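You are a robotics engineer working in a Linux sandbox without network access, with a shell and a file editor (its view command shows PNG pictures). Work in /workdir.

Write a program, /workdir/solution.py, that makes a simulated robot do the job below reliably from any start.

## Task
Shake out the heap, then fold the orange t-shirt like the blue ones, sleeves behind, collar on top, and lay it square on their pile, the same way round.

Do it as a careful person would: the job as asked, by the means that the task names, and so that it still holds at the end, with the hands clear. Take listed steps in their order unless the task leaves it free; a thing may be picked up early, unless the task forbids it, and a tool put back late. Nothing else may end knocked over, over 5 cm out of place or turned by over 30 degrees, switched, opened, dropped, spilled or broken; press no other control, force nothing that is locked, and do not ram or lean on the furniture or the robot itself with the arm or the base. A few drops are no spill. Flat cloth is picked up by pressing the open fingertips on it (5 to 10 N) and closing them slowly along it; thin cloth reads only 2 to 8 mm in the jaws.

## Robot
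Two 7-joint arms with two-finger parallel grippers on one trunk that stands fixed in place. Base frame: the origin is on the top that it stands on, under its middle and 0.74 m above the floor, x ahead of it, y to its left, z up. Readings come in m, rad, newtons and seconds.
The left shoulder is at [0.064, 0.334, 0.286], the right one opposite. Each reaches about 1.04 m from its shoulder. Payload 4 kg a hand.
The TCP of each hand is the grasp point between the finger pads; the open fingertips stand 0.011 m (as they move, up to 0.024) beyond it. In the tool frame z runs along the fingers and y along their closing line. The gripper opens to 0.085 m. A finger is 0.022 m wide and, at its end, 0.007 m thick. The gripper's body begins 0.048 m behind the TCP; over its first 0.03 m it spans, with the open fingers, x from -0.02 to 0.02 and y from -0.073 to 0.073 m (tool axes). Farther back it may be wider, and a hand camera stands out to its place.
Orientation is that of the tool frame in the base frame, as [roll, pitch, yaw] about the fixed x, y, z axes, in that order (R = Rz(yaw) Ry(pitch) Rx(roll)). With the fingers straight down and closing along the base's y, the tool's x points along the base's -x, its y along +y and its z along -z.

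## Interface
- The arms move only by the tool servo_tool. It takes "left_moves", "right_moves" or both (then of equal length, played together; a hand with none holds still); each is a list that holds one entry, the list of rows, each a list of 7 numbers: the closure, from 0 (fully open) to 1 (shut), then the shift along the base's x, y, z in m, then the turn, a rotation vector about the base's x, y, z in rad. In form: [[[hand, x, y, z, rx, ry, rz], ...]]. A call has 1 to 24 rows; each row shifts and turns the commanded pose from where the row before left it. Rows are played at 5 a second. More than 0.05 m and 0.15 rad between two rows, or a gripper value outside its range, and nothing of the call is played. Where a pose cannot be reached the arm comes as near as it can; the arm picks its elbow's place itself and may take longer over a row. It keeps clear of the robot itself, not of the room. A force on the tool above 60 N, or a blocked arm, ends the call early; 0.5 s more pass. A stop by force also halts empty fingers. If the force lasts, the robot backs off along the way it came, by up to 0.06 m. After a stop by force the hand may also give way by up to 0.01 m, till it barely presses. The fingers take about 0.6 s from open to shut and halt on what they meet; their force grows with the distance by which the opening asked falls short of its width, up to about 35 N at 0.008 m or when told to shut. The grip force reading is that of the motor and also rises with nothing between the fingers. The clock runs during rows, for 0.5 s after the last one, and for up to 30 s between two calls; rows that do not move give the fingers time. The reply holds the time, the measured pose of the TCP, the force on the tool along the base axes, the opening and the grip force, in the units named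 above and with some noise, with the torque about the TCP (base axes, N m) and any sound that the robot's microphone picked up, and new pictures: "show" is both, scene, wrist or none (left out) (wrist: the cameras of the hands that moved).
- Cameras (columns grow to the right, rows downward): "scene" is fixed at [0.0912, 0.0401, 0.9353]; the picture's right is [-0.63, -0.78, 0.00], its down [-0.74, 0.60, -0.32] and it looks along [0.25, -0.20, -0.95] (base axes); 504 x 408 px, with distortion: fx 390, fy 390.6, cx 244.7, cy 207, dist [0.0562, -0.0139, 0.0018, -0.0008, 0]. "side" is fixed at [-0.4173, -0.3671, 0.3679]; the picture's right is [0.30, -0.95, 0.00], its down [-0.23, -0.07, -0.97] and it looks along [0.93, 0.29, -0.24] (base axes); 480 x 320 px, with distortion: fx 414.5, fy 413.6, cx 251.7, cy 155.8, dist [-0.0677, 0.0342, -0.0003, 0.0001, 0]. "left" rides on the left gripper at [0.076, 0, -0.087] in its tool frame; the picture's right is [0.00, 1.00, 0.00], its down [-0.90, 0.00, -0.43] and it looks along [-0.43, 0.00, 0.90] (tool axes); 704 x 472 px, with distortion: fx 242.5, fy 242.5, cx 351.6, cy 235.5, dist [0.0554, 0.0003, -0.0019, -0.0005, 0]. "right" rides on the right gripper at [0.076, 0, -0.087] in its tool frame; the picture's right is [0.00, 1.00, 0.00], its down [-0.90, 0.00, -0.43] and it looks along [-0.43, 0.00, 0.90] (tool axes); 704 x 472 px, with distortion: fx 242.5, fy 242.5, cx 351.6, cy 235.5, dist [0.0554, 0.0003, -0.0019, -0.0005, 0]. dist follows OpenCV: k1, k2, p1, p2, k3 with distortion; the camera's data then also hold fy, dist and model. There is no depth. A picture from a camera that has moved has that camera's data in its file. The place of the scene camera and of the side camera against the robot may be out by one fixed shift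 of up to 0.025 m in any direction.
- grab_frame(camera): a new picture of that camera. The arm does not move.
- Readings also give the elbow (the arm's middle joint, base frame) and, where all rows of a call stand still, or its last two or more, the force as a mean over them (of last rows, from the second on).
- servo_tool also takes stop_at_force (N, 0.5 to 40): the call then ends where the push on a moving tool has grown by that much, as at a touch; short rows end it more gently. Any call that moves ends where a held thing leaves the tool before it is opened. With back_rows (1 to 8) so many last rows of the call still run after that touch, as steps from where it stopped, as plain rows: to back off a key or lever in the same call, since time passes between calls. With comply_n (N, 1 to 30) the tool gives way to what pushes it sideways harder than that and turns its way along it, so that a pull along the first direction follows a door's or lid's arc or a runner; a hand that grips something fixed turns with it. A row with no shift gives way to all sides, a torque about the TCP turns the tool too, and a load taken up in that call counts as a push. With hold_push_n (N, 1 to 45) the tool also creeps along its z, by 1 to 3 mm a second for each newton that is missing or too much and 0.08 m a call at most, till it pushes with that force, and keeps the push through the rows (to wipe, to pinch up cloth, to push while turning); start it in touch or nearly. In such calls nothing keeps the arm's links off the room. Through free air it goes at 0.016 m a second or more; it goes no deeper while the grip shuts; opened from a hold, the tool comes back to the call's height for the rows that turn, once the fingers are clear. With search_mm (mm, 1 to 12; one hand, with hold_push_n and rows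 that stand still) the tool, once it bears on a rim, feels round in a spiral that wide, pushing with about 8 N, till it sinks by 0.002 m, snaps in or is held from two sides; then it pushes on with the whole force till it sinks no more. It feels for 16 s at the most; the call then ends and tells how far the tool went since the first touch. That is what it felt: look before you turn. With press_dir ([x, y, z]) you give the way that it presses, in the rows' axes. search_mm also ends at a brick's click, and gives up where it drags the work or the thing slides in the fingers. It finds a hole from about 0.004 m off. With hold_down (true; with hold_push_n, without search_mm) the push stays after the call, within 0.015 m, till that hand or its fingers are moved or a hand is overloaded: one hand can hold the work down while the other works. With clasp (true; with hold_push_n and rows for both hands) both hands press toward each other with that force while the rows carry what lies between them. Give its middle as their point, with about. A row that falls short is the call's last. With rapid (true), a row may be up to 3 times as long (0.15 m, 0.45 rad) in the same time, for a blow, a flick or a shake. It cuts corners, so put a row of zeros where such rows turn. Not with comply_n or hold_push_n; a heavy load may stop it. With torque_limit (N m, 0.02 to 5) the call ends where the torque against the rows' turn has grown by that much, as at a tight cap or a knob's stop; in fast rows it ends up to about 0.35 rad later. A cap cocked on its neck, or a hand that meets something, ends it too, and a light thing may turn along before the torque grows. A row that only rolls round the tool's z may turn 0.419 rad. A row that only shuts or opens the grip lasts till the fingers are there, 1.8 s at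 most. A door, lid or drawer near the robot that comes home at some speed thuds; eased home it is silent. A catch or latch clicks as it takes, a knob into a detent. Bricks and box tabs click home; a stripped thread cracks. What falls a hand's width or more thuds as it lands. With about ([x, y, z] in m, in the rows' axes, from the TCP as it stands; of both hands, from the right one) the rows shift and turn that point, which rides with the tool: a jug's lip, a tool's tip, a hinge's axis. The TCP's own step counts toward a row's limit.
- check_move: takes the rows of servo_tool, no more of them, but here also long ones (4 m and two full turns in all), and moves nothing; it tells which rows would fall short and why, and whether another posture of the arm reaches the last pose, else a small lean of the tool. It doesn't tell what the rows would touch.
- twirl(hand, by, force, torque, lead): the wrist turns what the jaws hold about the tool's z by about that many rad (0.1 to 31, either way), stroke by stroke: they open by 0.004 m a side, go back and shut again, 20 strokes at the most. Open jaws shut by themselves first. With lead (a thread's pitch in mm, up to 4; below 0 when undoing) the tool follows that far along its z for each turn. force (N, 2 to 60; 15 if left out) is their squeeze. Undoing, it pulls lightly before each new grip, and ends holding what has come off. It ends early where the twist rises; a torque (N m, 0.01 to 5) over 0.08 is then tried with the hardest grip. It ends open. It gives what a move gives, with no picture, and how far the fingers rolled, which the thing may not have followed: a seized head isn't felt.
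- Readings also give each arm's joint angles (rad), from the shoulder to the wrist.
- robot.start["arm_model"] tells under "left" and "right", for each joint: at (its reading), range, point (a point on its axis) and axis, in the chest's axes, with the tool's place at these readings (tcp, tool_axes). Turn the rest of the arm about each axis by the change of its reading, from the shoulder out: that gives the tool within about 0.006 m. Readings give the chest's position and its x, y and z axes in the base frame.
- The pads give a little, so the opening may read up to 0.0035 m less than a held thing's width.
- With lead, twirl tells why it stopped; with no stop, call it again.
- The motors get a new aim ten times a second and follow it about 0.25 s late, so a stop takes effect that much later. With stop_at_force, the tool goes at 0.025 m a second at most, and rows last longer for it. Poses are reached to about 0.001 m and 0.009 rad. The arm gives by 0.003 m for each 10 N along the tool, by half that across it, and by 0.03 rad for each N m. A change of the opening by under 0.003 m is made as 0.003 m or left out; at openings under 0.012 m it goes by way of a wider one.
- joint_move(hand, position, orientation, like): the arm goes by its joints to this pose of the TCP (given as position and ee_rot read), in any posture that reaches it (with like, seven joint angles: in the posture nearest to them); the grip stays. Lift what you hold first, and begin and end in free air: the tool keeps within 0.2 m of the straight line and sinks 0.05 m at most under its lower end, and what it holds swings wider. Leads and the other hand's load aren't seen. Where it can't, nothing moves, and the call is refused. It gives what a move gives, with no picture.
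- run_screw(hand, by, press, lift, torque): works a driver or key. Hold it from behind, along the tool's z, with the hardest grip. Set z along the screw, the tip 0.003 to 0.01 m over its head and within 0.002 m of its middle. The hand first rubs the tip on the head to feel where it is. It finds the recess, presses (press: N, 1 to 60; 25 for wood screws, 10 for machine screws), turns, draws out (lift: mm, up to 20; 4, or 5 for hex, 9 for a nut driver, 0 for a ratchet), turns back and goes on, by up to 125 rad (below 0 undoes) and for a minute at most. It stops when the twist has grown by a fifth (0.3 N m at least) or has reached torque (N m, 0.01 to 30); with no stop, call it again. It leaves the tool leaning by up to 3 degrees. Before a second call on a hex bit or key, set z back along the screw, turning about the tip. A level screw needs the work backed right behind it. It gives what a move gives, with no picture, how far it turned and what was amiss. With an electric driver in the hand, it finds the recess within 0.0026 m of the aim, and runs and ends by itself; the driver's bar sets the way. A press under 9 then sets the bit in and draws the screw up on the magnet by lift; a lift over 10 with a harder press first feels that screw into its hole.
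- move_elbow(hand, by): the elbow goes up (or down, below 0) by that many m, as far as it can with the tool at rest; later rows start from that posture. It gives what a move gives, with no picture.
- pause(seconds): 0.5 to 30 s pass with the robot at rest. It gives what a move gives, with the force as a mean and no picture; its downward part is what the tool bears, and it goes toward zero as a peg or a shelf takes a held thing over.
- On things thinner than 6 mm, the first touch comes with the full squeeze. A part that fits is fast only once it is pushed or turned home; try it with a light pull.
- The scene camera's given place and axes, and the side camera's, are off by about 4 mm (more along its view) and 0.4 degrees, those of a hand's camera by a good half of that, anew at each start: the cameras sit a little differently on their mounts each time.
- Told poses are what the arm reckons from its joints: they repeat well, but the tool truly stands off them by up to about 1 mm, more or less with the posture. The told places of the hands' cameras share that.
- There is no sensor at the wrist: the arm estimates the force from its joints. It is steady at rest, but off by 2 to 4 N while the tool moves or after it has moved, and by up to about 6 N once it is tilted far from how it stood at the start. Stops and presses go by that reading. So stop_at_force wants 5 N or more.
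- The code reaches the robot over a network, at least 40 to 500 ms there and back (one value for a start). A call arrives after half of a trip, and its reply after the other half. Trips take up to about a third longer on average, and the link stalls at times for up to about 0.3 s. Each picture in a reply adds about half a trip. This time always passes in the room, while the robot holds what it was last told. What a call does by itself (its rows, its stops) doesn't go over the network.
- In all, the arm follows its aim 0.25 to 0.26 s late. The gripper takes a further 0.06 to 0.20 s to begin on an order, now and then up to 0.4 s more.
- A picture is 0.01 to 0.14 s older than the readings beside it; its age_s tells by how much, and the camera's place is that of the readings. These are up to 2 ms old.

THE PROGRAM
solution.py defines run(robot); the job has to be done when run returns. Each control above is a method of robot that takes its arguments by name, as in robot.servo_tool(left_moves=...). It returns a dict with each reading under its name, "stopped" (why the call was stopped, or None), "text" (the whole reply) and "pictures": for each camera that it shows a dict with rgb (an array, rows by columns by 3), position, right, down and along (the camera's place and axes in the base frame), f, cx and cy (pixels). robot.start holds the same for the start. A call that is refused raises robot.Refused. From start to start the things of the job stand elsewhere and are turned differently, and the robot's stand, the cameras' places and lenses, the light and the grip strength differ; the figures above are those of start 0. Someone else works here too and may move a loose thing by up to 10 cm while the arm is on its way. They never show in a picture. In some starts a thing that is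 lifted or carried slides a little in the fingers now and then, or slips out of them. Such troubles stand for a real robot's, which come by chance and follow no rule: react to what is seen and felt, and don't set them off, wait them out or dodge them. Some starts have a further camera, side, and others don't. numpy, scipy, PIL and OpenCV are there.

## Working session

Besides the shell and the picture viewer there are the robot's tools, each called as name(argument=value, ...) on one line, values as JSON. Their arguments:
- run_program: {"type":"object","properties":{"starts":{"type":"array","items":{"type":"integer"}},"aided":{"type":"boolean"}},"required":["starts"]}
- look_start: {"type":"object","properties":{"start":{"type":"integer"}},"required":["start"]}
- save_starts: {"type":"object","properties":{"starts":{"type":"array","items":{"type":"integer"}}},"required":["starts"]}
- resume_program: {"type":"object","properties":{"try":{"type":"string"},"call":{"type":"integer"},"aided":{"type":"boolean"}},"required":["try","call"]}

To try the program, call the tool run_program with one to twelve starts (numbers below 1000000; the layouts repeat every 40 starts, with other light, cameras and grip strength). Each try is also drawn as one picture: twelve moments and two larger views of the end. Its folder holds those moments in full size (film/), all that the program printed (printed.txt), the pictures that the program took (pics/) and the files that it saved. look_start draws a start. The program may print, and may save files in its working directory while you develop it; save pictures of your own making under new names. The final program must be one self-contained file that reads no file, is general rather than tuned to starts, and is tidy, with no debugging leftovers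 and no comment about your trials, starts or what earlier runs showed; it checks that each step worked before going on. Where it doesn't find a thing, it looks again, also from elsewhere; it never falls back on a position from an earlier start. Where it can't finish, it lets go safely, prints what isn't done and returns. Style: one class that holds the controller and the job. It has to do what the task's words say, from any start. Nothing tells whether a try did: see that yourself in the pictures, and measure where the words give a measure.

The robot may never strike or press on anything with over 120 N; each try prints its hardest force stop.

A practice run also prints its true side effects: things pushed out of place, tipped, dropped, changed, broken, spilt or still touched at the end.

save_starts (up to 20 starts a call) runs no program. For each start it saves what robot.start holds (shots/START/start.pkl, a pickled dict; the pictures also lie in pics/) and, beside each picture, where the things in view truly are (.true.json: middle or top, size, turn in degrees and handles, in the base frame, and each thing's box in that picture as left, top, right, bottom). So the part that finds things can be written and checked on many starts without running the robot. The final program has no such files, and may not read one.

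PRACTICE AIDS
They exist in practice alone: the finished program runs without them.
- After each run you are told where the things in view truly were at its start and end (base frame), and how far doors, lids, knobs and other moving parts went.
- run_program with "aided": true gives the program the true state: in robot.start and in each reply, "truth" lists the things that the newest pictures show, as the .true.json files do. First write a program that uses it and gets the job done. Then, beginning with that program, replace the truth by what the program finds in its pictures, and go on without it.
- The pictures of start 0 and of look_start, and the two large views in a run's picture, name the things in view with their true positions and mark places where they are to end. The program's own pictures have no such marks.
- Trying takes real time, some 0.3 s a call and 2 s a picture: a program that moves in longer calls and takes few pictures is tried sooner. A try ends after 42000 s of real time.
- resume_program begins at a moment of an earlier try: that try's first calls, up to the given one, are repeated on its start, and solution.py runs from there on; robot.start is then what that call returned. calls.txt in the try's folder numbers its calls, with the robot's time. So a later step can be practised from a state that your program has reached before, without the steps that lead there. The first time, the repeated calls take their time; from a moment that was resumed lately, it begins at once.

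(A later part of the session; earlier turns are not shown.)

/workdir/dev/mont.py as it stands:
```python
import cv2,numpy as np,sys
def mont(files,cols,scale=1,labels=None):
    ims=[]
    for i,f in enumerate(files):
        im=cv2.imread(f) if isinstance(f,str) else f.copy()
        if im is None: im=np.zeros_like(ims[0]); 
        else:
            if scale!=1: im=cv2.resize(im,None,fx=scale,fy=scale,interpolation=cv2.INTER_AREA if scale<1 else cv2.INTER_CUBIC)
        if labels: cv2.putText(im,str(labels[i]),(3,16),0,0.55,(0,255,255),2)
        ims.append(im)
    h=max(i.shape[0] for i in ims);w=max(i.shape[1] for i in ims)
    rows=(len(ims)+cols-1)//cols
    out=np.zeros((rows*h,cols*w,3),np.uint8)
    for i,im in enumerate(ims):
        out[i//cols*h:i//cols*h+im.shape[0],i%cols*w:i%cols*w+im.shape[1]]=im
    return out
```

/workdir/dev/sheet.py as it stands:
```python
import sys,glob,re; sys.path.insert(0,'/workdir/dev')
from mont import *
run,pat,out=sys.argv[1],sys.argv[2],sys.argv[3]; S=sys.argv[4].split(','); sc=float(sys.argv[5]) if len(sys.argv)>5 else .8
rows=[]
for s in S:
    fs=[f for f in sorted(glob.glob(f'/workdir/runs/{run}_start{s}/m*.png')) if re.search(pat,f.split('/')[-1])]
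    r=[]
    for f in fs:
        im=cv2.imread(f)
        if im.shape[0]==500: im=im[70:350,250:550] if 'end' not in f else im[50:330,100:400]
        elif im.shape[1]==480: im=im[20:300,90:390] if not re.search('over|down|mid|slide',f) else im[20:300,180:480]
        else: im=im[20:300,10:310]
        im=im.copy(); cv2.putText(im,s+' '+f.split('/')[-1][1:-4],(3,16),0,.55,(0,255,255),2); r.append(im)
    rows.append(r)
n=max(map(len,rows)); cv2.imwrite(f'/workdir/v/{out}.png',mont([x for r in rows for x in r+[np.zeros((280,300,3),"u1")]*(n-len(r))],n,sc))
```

View /workdir/v/a.png

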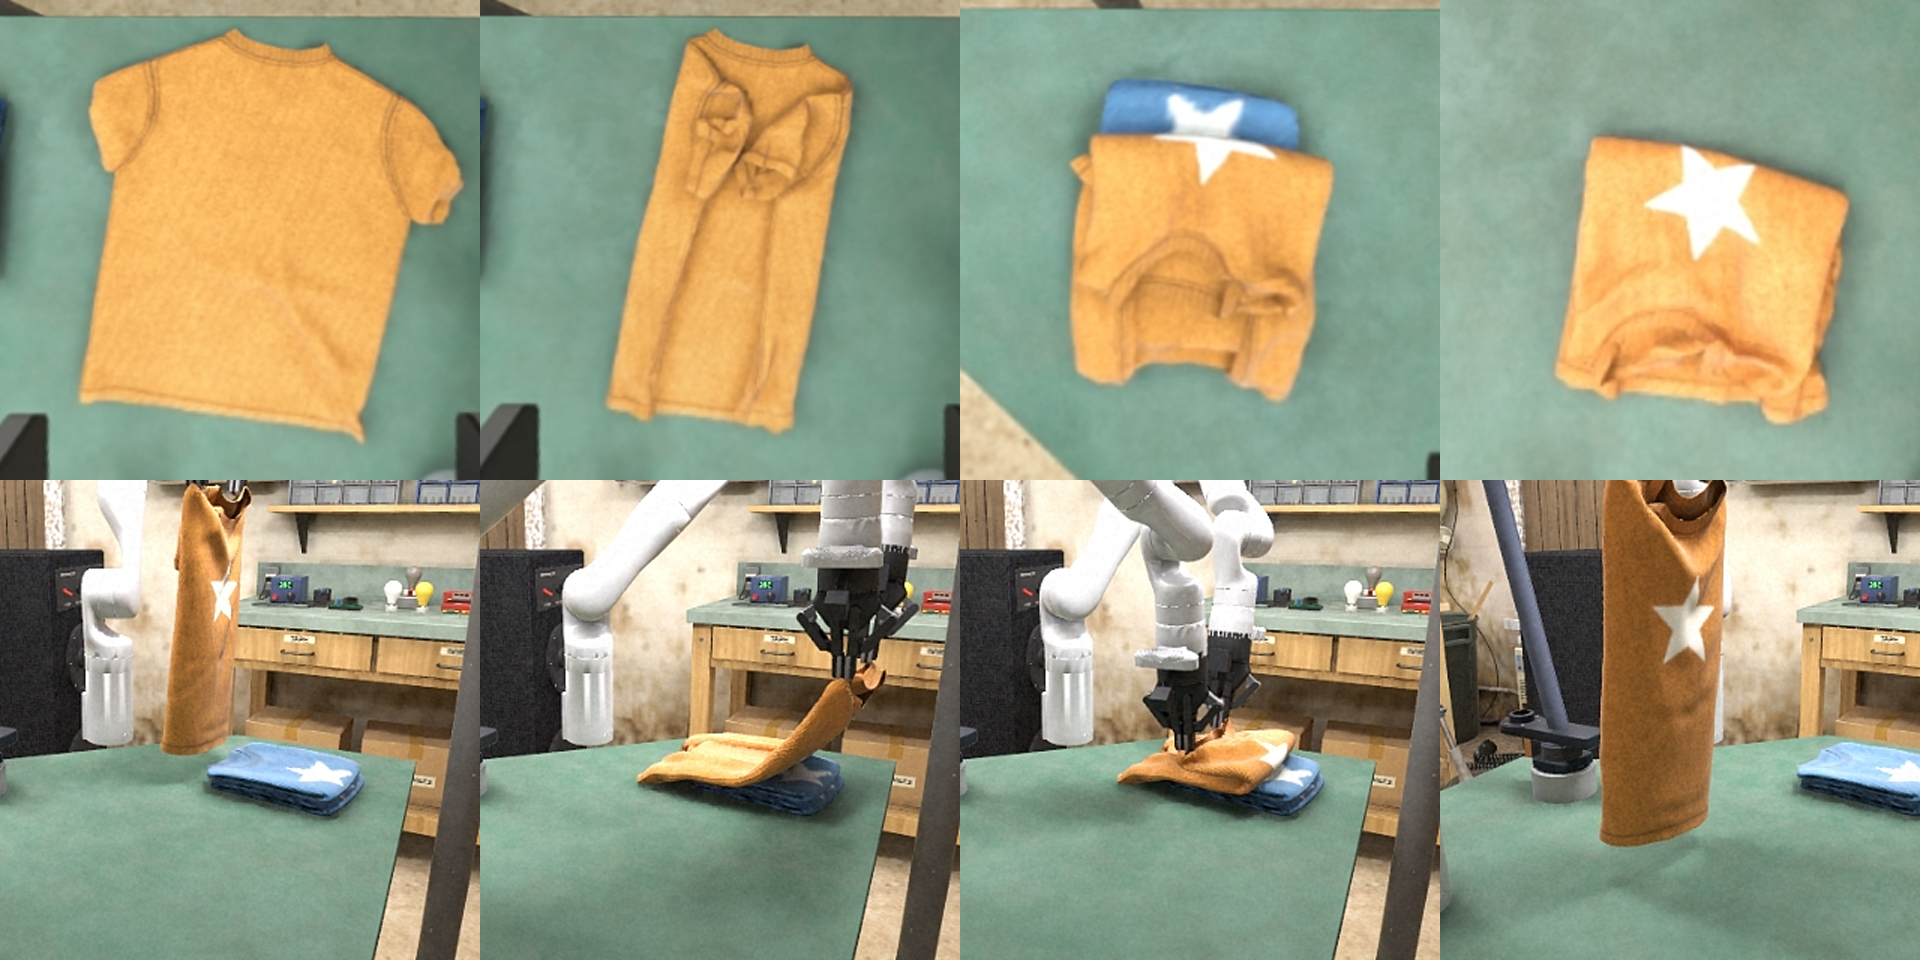

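```bash
cd /workdir; f(){ sed -n "/$2/,\$p" runs/008_start$1/log.txt | grep -v "truth\|posture" | head -$3 | sed 's/the commanded pose is now the measured one//' | cut -c1-170; echo; }; f 112 "looked sleeves" 9; f 352 "looked diam" 18; f 232 "^side -1" 8; f 72 "^ends" 9; for s in 72 112 152 232 272 312 472 512; do grep "pinched" runs/008_start$s/log.txt | sed -E 's/.* l \[[^]]*\] F\[[^,]*, [^,]*, ([^]]*)\] w([0-9.]*) r \[[^]]*\] F\[[^,]*, [^,]*, ([^]]*)\] w([0-9.]*)/\2(\1),\4(\3)/' | sed 's/0\.00//g' | tr '\n' ' '; echo; done
```

```text
[74.9 / 1694s] looked sleeves l [0.3594, 0.4997, 0.33] F[-0.5, -0.9, -1.7] w0.0853 r [0.4492, -0.1078, 0.4206] F[-0.7, -0.4, 0.9] w0.0853
depth [ 0.007  0.005 -0.002  0.03 ]
[80.7 / 1763s] pinched w0.06 still 0.0 l [0.2998, -0.0398, 0.0263] F[-1.1, -2.0, -0.2] w0.0041 r [0.3243, -0.306, 0.0266] F[-3.0, 3.2, 8.2] w0.0043
[84.4 / 1857s] hang l [0.6186, 0.0049, 0.4781] F[1.2, -3.2, -4.7] w0.0041 r [0.581, -0.2798, 0.4775] F[0.2, 5.6, 0.3] w0.0043
[84.4 / 1859s] hang l [0.6186, 0.0049, 0.4781] F[1.2, -3.2, -4.7] w0.0041 r [0.581, -0.2798, 0.4775] F[0.2, 5.6, 0.3] w0.0043
  SHORT left [0.205 0.065 0.032] [0.2089 0.0604 0.0352] [0.714, 0.602, -0.475, 2.306, 0.792, 0.38, -0.953]
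  SHORT left [0.209 0.06  0.105] [0.2074 0.0667 0.1049] [0.503, 0.449, -0.735, 2.234, 0.527, 0.641, -0.717]
[90.2 / 1986s] laid l [0.2074, 0.0667, 0.1049] F[0.9, 0.2, -2.3] w0.0403 r [0.1636, -0.2288, 0.1039] F[-0.5, 1.7, 0.5] w0.0403
[94.6 / 1999s] looked flat l [0.3608, 0.4989, 0.3294] F[-1.0, -0.5, -1.8] w0.0853 r [0.443, -0.1081, 0.4197] F[-0.9, 0.8, -0.2] w0.0853

[57.2 / 1140s] looked diam l [0.3609, 0.4989, 0.329] F[-1.5, 0.1, -0.8] w0.0853 r [0.4354, -0.1084, 0.4198] F[0.8, 1.8, 1.5] w0.0853
depth [ 0.126 -0.001 -0.005  0.043]
[67.1 / 1267s] pinched w0.06 still 0.0 l [0.2232, -0.0249, 0.0262] F[-1.1, -0.4, 4.5] w0.0054 r [0.4439, -0.2933, 0.0266] F[0.2, 0.9, 6.0] w0.0044
  stopped: stopped in row 10 (left hand): the held thing left the tool; 
[71.7 / 1421s] hang l [0.219, 0.0959, 0.3791] F[-0.9, -1.4, 3.0] w0.0 r [0.2198, -0.3141, 0.3796] F[-0.2, 1.3, 0.3] w0.0041
[73.6 / 1481s] hang l [0.2201, 0.0968, 0.3702] F[-1.8, 0.6, 0.7] w0.0 r [0.2197, -0.3132, 0.37] F[1.0, 1.4, 0.1] w0.0041
[79.3 / 1618s] laid l [0.5402, 0.0972, 0.1021] F[0.2, -0.7, -0.2] w0.0405 r [0.5404, -0.313, 0.1024] F[1.1, -0.3, -1.5] w0.0408
[82.5 / 1627s] looked sleeves l [0.3599, 0.4992, 0.3302] F[0.1, -0.1, -0.2] w0.0853 r [0.4499, -0.1078, 0.4195] F[-0.2, 1.3, -0.2] w0.0847
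depth [-0.002  0.005  0.012  0.017]
[90.4 / 1756s] pinched w0.06 still 0.0 l [0.2671, -0.2478, 0.0286] F[-0.5, -0.7, 6.9] w0.0075 r [0.5155, -0.3323, 0.0283] F[0.1, 2.0, 8.7] w0.0071
  SHORT left [0.22  0.097 0.38 ] [0.2175 0.0882 0.3799] [-0.468, 0.384, -1.927, 1.681, 0.37, 1.567, 0.817]
  SHORT right [ 0.22  -0.313  0.38 ] [ 0.2167 -0.3027  0.3773] [0.098, -0.382, 0.01, 1.922, -0.04, 1.599, -1.874]
[93.7 / 1906s] hang l [0.2175, 0.0882, 0.3799] F[0.3, -27.6, 0.5] w0.0075 r [0.2167, -0.3027, 0.3773] F[0.5, 26.2, 0.8] w0.0051
  stopped: stopped in row 3 (left hand): the held thing left the tool; 
  SHORT left [0.22  0.097 0.37 ] [0.2213 0.1067 0.3573] [-0.429, 0.396, -1.855, 1.73, 0.375, 1.573, 0.827]
  SHORT right [ 0.22  -0.313  0.37 ] [ 0.2212 -0.325   0.3594] [0.058, -0.367, -0.026, 1.969, 0.033, 1.546, -1.888]
[97.4 / 2040s] hang l [0.2188, 0.0964, 0.3691] F[0.7, -1.1, 0.4] w0.0 r [0.2206, -0.3137, 0.3703] F[0.2, 0.4, 1.5] w0.0051
[103.2 / 2265s] laid l [0.5408, 0.097, 0.1022] F[-0.4, -1.7, 0.1] w0.0401 r [0.5394, -0.3136, 0.1013] F[1.6, 0.7, 0.3] w0.0394

side -1 [ 0.027 -0.009] [-0.198  0.263] -0.08990800137671852
[121.3 / 2265s] pinched w0.04 still 0 l [0.1953, -0.1051, 0.0275] F[-0.8, -0.2, 0.7] w0.0032 r [0.5058, 0.0612, 0.0296] F[-0.4, -1.6, 9.3] w0.0083
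[123.7 / 2485s] side l [0.2394, 0.123, 0.0395] F[-0.1, -0.8, -0.5] w0.0032 r [0.4612, -0.1505, 0.0359] F[-0.4, -1.0, 1.6] w0.0045
[130.3 / 2628s] looked side l [0.3612, 0.4989, 0.3293] F[0.7, -1.1, 0.2] w0.0851 r [0.4498, -0.1227, 0.42] F[-1.5, -0.8, -0.3] w0.0851
  extent [-0.221 -0.037] [0.082 0.344]
strip 0.38946994620104786 [array([-0.084, -0.01 ]), array([-0.082,  0.051]), array([-0.   ,  0.145]), array([0.012, 0.176]), array([0.02 , 0.107])]
ends {'left': array([0.055, 0.352]), 'right': array([0.118, 0.316])}
  SHORT right [ 0.482 -0.171  0.13 ] [ 0.4833 -0.1768  0.1296] [0.557, 0.51, 0.436, 1.878, -0.515, 0.78, -1.745]

ends {'left': array([-0.078,  0.009]), 'right': array([0.076, 0.022])}
[158.1 / 2976s] pinched w0.04 still 1 l [0.1938, -0.003, 0.0285] F[-3.6, 1.6, 6.8] w0.0027 r [0.1698, -0.1614, 0.0302] F[-4.7, 1.3, 15.9] w0.0032
[162.5 / 3139s] half l [0.541, -0.0816, 0.0461] F[-2.0, 0.2, 1.9] w0.0027 r [0.5099, -0.2323, 0.0439] F[-1.7, 0.7, 0.2] w0.002
[170.5 / 3240s] looked half l [0.3593, 0.4995, 0.3301] F[-0.7, 0.0, 0.4] w0.0848 r [0.4504, -0.1409, 0.419] F[-1.6, 1.4, 0.5] w0.0848
  extent [-0.101  0.181] [0.1   0.421]
ends {'left': array([-0.079,  0.377]), 'right': array([0.077, 0.358])}
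[187.4 / 3373s] pinched w0.06 still 1 l [0.5551, -0.0819, 0.0304] F[2.8, -0.7, 5.8] w0.0056 r [0.5023, -0.2346, 0.0294] F[1.7, -0.1, 7.7] w0.0068
  stopped: stopped in row 4 (left hand): the held thing left the tool; 
  SHORT left [ 0.469 -0.063  0.27 ] [ 0.5313 -0.0759  0.1104] [0.909, 0.909, 0.569, 1.19, -0.642, 1.155, -1.627]

0.0852(0.5),41(5.3) 41(4.6),36(0.2) 44(4.3),48(4.9) 44(2.6),32(3.7) 53(4.3),27(4.0) 77(6.3),24(5.2) 27(6.8),32(15.9) 56(5.8),68(7.7) 
0.0853(-3.6),49(3.5) 41(0.3),43(0.2) 43(0.6),81(5.6) 41(-0.2),43(8.2) 55(-0.2),75(5.4) 81(3.8),64(4.2) 84(5.3),0.0873(9.0) 
0.0852(0.3),4(6.5) 48(2.9),4(0.0) 48(1.8),52(2.3) 32(-0.7),36(3.4) 48(1.9),36(7.9) 75(6.8),32(1.9) 44(6.2),29(9.5) 32(5.4),32(1.9) 
0.0851(-0.1),35(4.7) 4(5.7),35(0.4) 35(2.3),45(2.9) 4(1.7),35(5.1) 29(1.8),56(6.8) 32(0.7),83(9.3) 35(1.5),45(1.1) 35(7.8),32(8.9) 
0.0851(1.3),36(6.0) 39(2.5),36(-0.1) 48(4.4),64(6.6) 25(0.6),45(3.7) 39(3.6),59(4.3) 59(7.1),25(2.7) 36(5.4),08(5.2) 36(5.6),48(7.0) 
0.0851(-0.5),38(4.8) 35(4.5),35(-0.4) 38(3.4),64(4.1) 26(-0.6),38(3.2) 7(3.3),26(7.2) 32(7.5),19(3.0) 35(3.5),06(3.1) 35(2.7),58(5.0) 35(9.6),45(14.5) 
0.0853(2.7),36(6.5) 36(3.1),36(-1.2) 43(3.1),47(5.6) 32(3.4),36(3.1) 36(3.1),5(7.5) 58(9.3),32(1.2) 32(7.5),32(12.1) 25(7.2),32(8.6) 
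0.0853(0.2),41(3.6) 48(1.3),37(-1.2) 54(5.7),71(4.9) 37(-0.1),54(2.5) 31(2.4),37(4.3) 68(8.8),24(0.6) 27(4.9),41(5.4) 
```

```bash
cd /workdir; python3 dev/sheet.py 008 '_(pl|pr|sside|shalf|slift|sslide|sdown|sover)' a 152,232,272,312,512 .5; python3 dev/sheet.py 008 '_(shang)' b 72,192,352,112 .7
```

```text
(no output)
```

View /workdir/v/a.png

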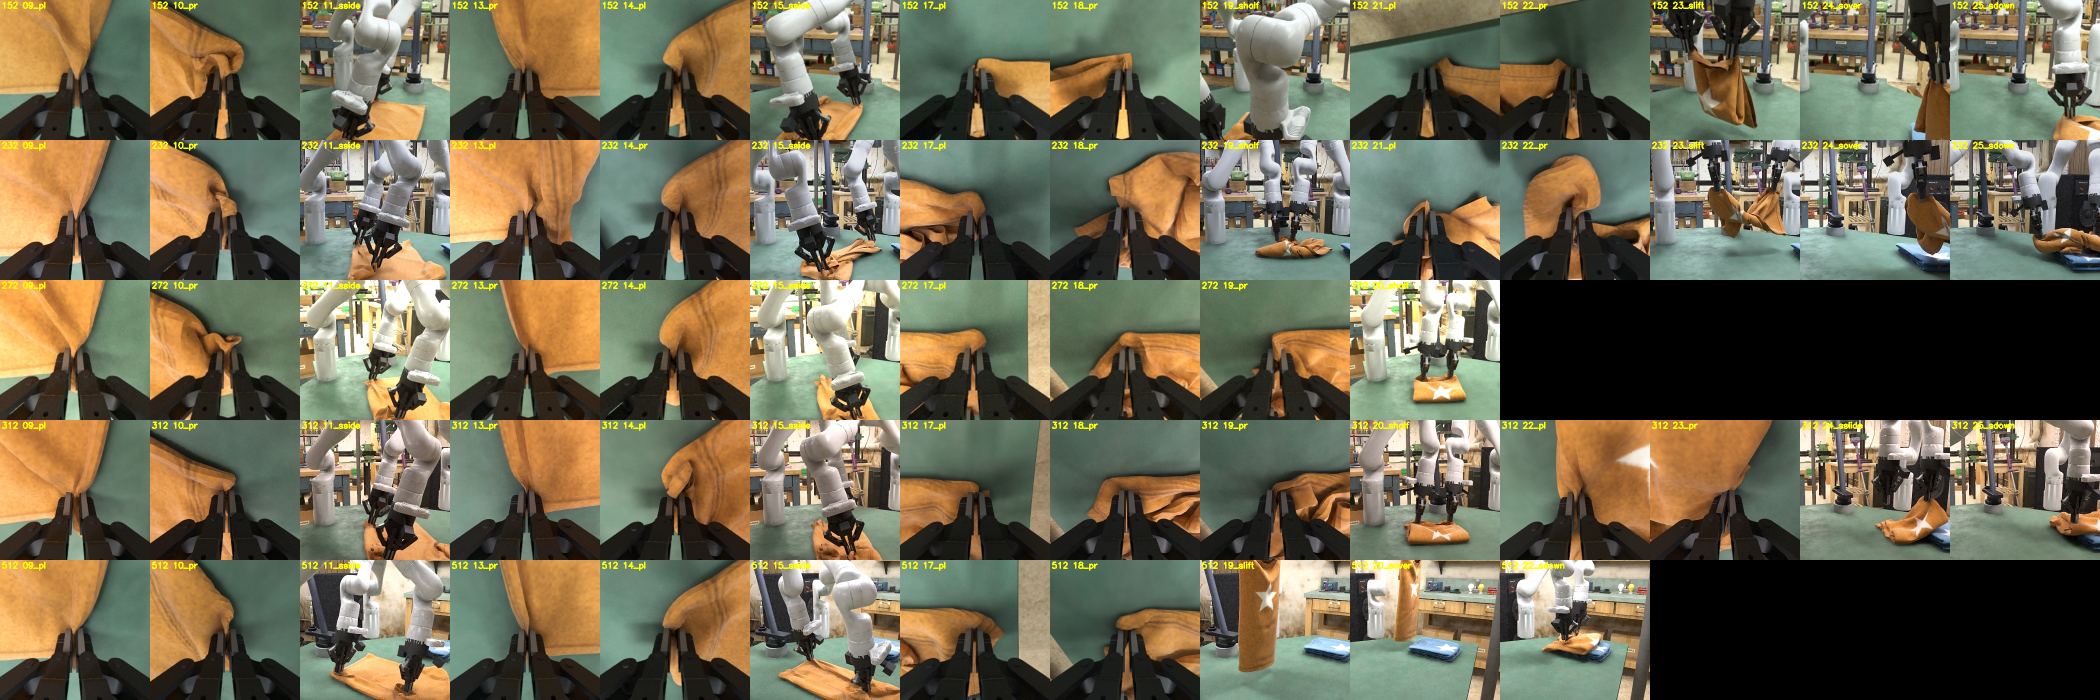

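View /workdir/v/b.png

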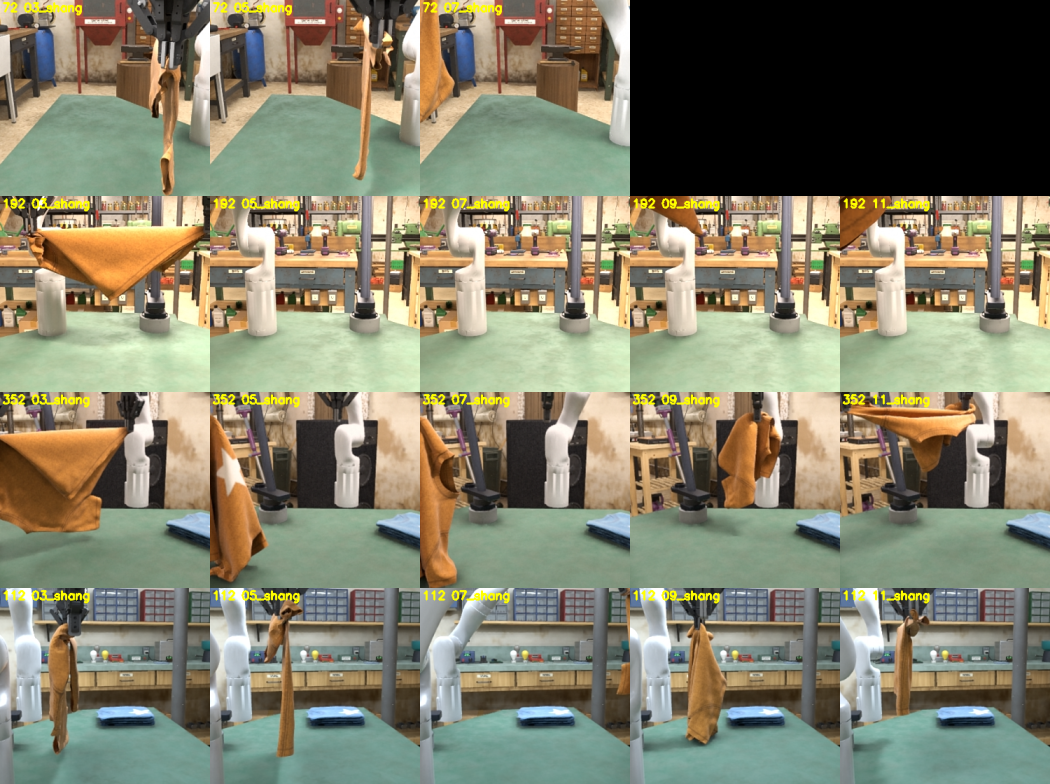

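```bash
cd /workdir; ls; ls dev; wc -l dev/*.py
```

```text
dev
pics
runs
shots
solution.py
start0
v
base.py
base2.py
cloth.py
e1.py
e2.py
e3.py
e4.py
geo.py
heap6.npy
jit.py
kin.py
lay.pkl
mock.py
mock0.py
mont.py
sheet.py
t1.py
t2.py
t3.py
t4.py
t5.py
vis.py
x1.py
x2.py
x3.py
x4.py
  114 dev/base.py
   50 dev/base2.py
  203 dev/cloth.py
   16 dev/e1.py
   35 dev/e2.py
   81 dev/e3.py
  214 dev/e4.py
   26 dev/geo.py
  154 dev/jit.py
   40 dev/kin.py
  197 dev/mock.py
   26 dev/mock0.py
   16 dev/mont.py
   15 dev/sheet.py
    9 dev/t1.py
   20 dev/t2.py
   26 dev/t3.py
   21 dev/t4.py
   16 dev/t5.py
   23 dev/vis.py
   26 dev/x1.py
   45 dev/x2.py
   13 dev/x3.py
   14 dev/x4.py
 1400 total
```

```bash
cd /workdir; cat dev/base.py dev/base2.py dev/vis.py
```

```text
import time, json, pickle
import cv2
import numpy as np
from scipy.spatial.transform import Rotation as Rot

HANDS = ("left", "right")
OTHER = {"left": "right", "right": "left"}
SH = {"left": np.array([0.06, 0.33]), "right": np.array([0.06, -0.33])}
L1, L2, L3, SHZ = 0.4208, 0.3143, 0.3095, 0.2857
def wrap(a): return (a + np.pi) % (2 * np.pi) - np.pi
def unit(v): v = np.asarray(v, float); return v / max(np.linalg.norm(v), 1e-9)
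def ang(v): return float(np.arctan2(v[1], v[0]))
def vec(a): return np.array([np.cos(a), np.sin(a)])
def perp(v): return np.array([-v[1], v[0]])
def planar(r, z, tilt):
    a, b = r - L3 * np.sin(tilt), z + L3 * np.cos(tilt) - SHZ
    c = (a * a + b * b - L1 * L1 - L2 * L2) / (2 * L1 * L2)
    q4 = np.arccos(np.clip(c, -1, 1))
    q2 = np.arctan2(a, b) - np.arctan2(L2 * np.sin(q4), L1 + L2 * np.cos(q4))
    return q2, q4, np.pi - q2 - q4 - tilt
TILTS = np.array(sorted(np.arange(-0.8, 1.3, 0.01), key=abs))
def lean(h, p):
    q2, q4, q6 = planar(np.linalg.norm(p[:2] - SH[h]), p[2], TILTS)
    ok = (q4 < 2.47) & (q4 > 0.45) & (q6 < 1.93)
    return TILTS[np.argmax(ok)]
def tool(h, p, yaw):
    """yaw: direction of the tool's x (camera side)"""
    p = np.asarray(p, float)
    R = Rot.from_euler("z", yaw) * Rot.from_euler("x", np.pi)
    return Rot.from_rotvec(np.r_[-perp(unit(p[:2] - SH[h])), 0] * lean(h, p)) * R
def reachout(w): return 0.024 - (0.0567 - np.sqrt(0.057 ** 2 - (w / 2 - 0.006) ** 2))
def closure(w): return float(np.clip(1 - w / 0.085, 0, 1))

class Base:
    def __init__(self, robot):
        self.robot = robot
        self.last = robot.start
        self.grip = {h: (0.0 if robot.start[h + "_grip_width"] > 0.015 else 1.0) for h in HANDS}
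        self.t0 = time.time()
        self.f = open("log.txt", "w"); self.hist = []; self.n = 0
        self.truth = None
    def log(self, *a): print(*a, file=self.f, flush=True)
    def pos(self, h): return np.array(self.last[h + "_position"], float)
    def rot(self, h): return Rot.from_euler("xyz", self.last[h + "_ee_rot"])
    def yaw(self, h):
        x = self.rot(h).as_matrix()
        z = x[:, 2]; ax = np.cross(z, [0, 0, -1]); s = np.linalg.norm(ax)
        x = Rot.from_rotvec(ax / max(s, 1e-9) * np.arctan2(s, -z[2])).apply(x[:, 0])
        hd = ang(self.pos(h)[:2] - SH[h])
        return hd + wrap(ang(x) - hd)
    def rows(self, rows, **kw):
        before = self.last
        self.last = self.robot.servo_tool(**{h + "_moves": [[list(map(float, r)) for r in v]] for h, v in rows.items()}, **kw)
        self.hist.append((rows, kw, {k: v for k, v in self.last.items() if k != "pictures"}))
        pickle.dump(self.hist, open("hist.pkl", "wb"))
        for h, v in rows.items(): self.grip[h] = v[-1][0]
        if self.last["stopped"]: self.log("  stopped:", self.last["stopped"])
        extra = [l for l in self.last["text"].split("\n") if not l.startswith(("left", "right", "chest", "t:", "stopped"))]
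        if any(extra): self.log("  text:", extra)
        return self.last
    def path(self, ways, step=0.047, turn=0.14, **kw):
        """ways: hand -> list of (xyz, yaw, grip[, min rows]); None keeps the value"""
        cur = {h: (self.pos(h), self.yaw(h), self.grip[h]) for h in ways}
        poses = {h: [(self.pos(h), self.rot(h), self.grip[h])] for h in ways}
        for i in range(len(next(iter(ways.values())))):
            goal = {h: (cur[h][0] if w[i][0] is None else np.array(w[i][0], float), cur[h][1] if w[i][1] is None else w[i][1], cur[h][2] if w[i][2] is None else w[i][2]) for h, w in ways.items()}
            n = max(w[i][3] if len(w[i]) > 3 else 1 for w in ways.values())
            while True:
                seg = {}; ok = True
                for h in ways:
                    a, b = cur[h], goal[h]
                    off = (poses[h][-1][1] * tool(h, a[0], a[1]).inv()).as_rotvec()
                    seg[h] = [poses[h][-1]]
                    for k in range(1, n + 1):
                        s = k / n; p = a[0] + (b[0] - a[0]) * s
                        R = Rot.from_rotvec(off * (1 - s)) * tool(h, p, a[1] + (b[1] - a[1]) * s)
                        ok &= np.linalg.norm(p - seg[h][-1][0]) <= step and (R * seg[h][-1][1].inv()).magnitude() <= turn
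                        seg[h].append((p, R, a[2] + (b[2] - a[2]) * s))
                if ok or n > 90: break
                n += 1
            for h in ways: poses[h] += seg[h][1:]
            cur = goal
        rows = {h: [np.r_[b[2], b[0] - a[0], (b[1] * a[1].inv()).as_rotvec()] for a, b in zip(v, v[1:])] for h, v in poses.items()}
        n = len(next(iter(rows.values())))
        for i in range(0, n, 24):
            self.rows({h: v[i:i + 24] for h, v in rows.items()}, **kw)
            if self.last["stopped"]: break
        for h in ways:
            e = np.linalg.norm(self.pos(h) - cur[h][0])
            if e > 0.006: self.log("  SHORT", h, np.round(cur[h][0], 3), self.pos(h), self.last[h + "_joint angles"])
        return self.last
    def fast(self, ways): return self.path(ways, step=0.1, turn=0.3, rapid=True)
    def posture(self, h, p, yaw):
        hd = ang(np.array(p[:2]) - SH[h])
        q2, q4, q6 = planar(np.linalg.norm(np.array(p[:2]) - SH[h]), p[2], lean(h, np.array(p)))
        s = 1 if h == 'left' else -1
        like = [-s * hd, q2, 0, q4, 0, q6, s * wrap(hd - yaw)]
        self.last = self.robot.joint_move(hand=h, position=[float(v) for v in p], orientation=[float(v) for v in tool(h, p, yaw).as_euler("xyz")], like=[float(v) for v in like])
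        self.log("posture", h, np.round(like, 2), self.last[h + "_joint angles"], self.last["t"])
    def snap(self, *cams):
        out = []
        for c in cams:
            r = self.robot.grab_frame(camera=c)
            out.append(r["pictures"][c])
            for t in r.get("truth", []):
                if "orange" in t["name"]: self.truth = t
        if self.truth: self.log("   truth", {k: self.truth[k] for k in ("own_corners", "neck", "lies_open", "top_z") if k in self.truth})
        return out
    def say(self, tag):
        L = self.last
        self.log(f"[{L['t']:.1f} / {time.time()-self.t0:.0f}s] {tag}", *[f"{h[0]} {L[h+'_position']} F{L[h+'_force']} w{L[h+'_grip_width']}" for h in HANDS])
    def save(self, rgb, tag):
        self.n += 1
        cv2.imwrite(f"m{self.n:02d}_{tag}.png", rgb[..., ::-1])
def W(p=None, yaw=None, g=None, n=1, lean=None): return dict(p=p, yaw=yaw, g=g, n=n, lean=lean)
def tool(h, p, yaw, L=(0, 0)):
    p = np.asarray(p, float); L = np.asarray(L, float); u = unit(p[:2] - SH[h]); t0 = -L @ u
    q2, q4, q6 = planar(np.linalg.norm(p[:2] - SH[h]), p[2], t0 + TILTS)
    t = TILTS[np.argmax((q4 < 2.47) & (q4 > 0.45) & (q6 < 1.93))]
    return Rot.from_rotvec(np.r_[perp(L - u * t), 0]) * Rot.from_euler("z", yaw) * Rot.from_euler("x", np.pi)
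class Base2(Base):
    leans = None
    def path(self, ways, step=0.047, turn=0.14, **kw):
        if self.leans is None: self.leans = {h: np.zeros(2) for h in HANDS}
        cur = {h: np.r_[self.pos(h), self.yaw(h), self.grip[h], self.leans[h]] for h in ways}
        poses = {h: [(self.pos(h), self.rot(h), self.grip[h])] for h in ways}
        for i in range(len(next(iter(ways.values())))):
            goal = {}
            for h, w in ways.items():
                g = goal[h] = cur[h].copy(); w = w[i]
                for k, sl in (("p", slice(0, 3)), ("yaw", 3), ("g", 4), ("lean", slice(5, 7))):
                    if w[k] is not None: g[sl] = w[k]
            n = max(w[i]["n"] for w in ways.values())
            while True:
                seg = {}; ok = True
                for h in ways:
                    a, b = cur[h], goal[h]
                    off = (poses[h][-1][1] * tool(h, a[:3], a[3], a[5:]).inv()).as_rotvec()
                    seg[h] = [poses[h][-1]]
                    for k in range(1, n + 1):
                        s = k / n; c = a + (b - a) * s
                        R = Rot.from_rotvec(off * (1 - s)) * tool(h, c[:3], c[3], c[5:])
                        ok &= np.linalg.norm(c[:3] - seg[h][-1][0]) <= step and (R * seg[h][-1][1].inv()).magnitude() <= turn
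                        seg[h].append((c[:3], R, c[4]))
                if ok or n > 90: break
                n += 1
            for h in ways: poses[h] += seg[h][1:]
            cur = goal
        rows = {h: [np.r_[np.clip(b[2], 0, 1), b[0] - a[0], (b[1] * a[1].inv()).as_rotvec()] for a, b in zip(v, v[1:])] for h, v in poses.items()}
        n = len(next(iter(rows.values())))
        for i in range(0, n, 24):
            self.rows({h: v[i:i + 24] for h, v in rows.items()}, **kw)
            if self.last["stopped"]: break
        for h in ways:
            self.leans[h] = cur[h][5:]
            e = np.linalg.norm(self.pos(h) - cur[h][:3])
            if e > 0.006: self.log("  SHORT", h, np.round(cur[h][:3], 3), self.pos(h), self.last[h + "_joint angles"])
        return self.last
    def go(self, ways, **kw):
        """path that goes on after a stop"""
        self.path(ways, **kw)
        if self.last["stopped"] and "left the" in self.last["stopped"] + self.last["text"]:
            done = min(range(len(next(iter(ways.values())))), key=lambda i: sum(9 if w[i]["p"] is None else np.linalg.norm(w[i]["p"] - self.pos(h)) for h, w in ways.items()))
            self.path({h: w[done:] for h, w in ways.items()}, **kw)
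def project(p, P):
    d = np.asarray(P, float) - np.asarray(p["position"])
    z = d @ np.asarray(p["along"]); zz = np.maximum(z, 1e-6)
    x = d @ np.asarray(p["right"]) / zz; y = d @ np.asarray(p["down"]) / zz
    k1, k2, p1, p2, k3 = p.get("dist", [0] * 5)
    r2 = x * x + y * y
    ok = (z > 0.01) & (r2 < 4); r2 = np.minimum(r2, 4)
    s = 1 + k1 * r2 + k2 * r2 * r2 + k3 * r2 ** 3
    u = (x * s + 2 * p1 * x * y + p2 * (r2 + 2 * x * x)) * p["f"] + p["cx"]
    v = (y * s + p1 * (r2 + 2 * y * y) + 2 * p2 * x * y) * p.get("fy", p["f"]) + p["cy"]
    return np.where(ok, u, -1e3), np.where(ok, v, -1e3)
RES = 0.002
GX, GY = np.meshgrid(np.arange(0.8, -0.2, -RES), np.arange(0.7, -0.7, -RES), indexing="ij")
def top(p, z=0.0):
    u, v = project(p, np.stack([GX, GY, np.full_like(GX, z)], -1))
    return cv2.remap(p["rgb"], u.astype("f4"), v.astype("f4"), cv2.INTER_LINEAR)
def orange(rgb):
    hsv = cv2.cvtColor(cv2.GaussianBlur(rgb, (3, 3), 0), cv2.COLOR_RGB2HSV)
    return (hsv[..., 0] > 5) & (hsv[..., 0] < 24) & (hsv[..., 1] > 115) & (hsv[..., 2] > 50)
def blob(mask, near):
    n, lab, st, cen = cv2.connectedComponentsWithStats(cv2.morphologyEx(mask.astype("u1"), cv2.MORPH_OPEN, np.ones((3, 3))))
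    best = min((i for i in range(1, n) if st[i, 4] > 500), key=lambda i: np.hypot(GX[lab == i] - near[0], GY[lab == i] - near[1]).min())
    return np.c_[GX[lab == best], GY[lab == best]]
```

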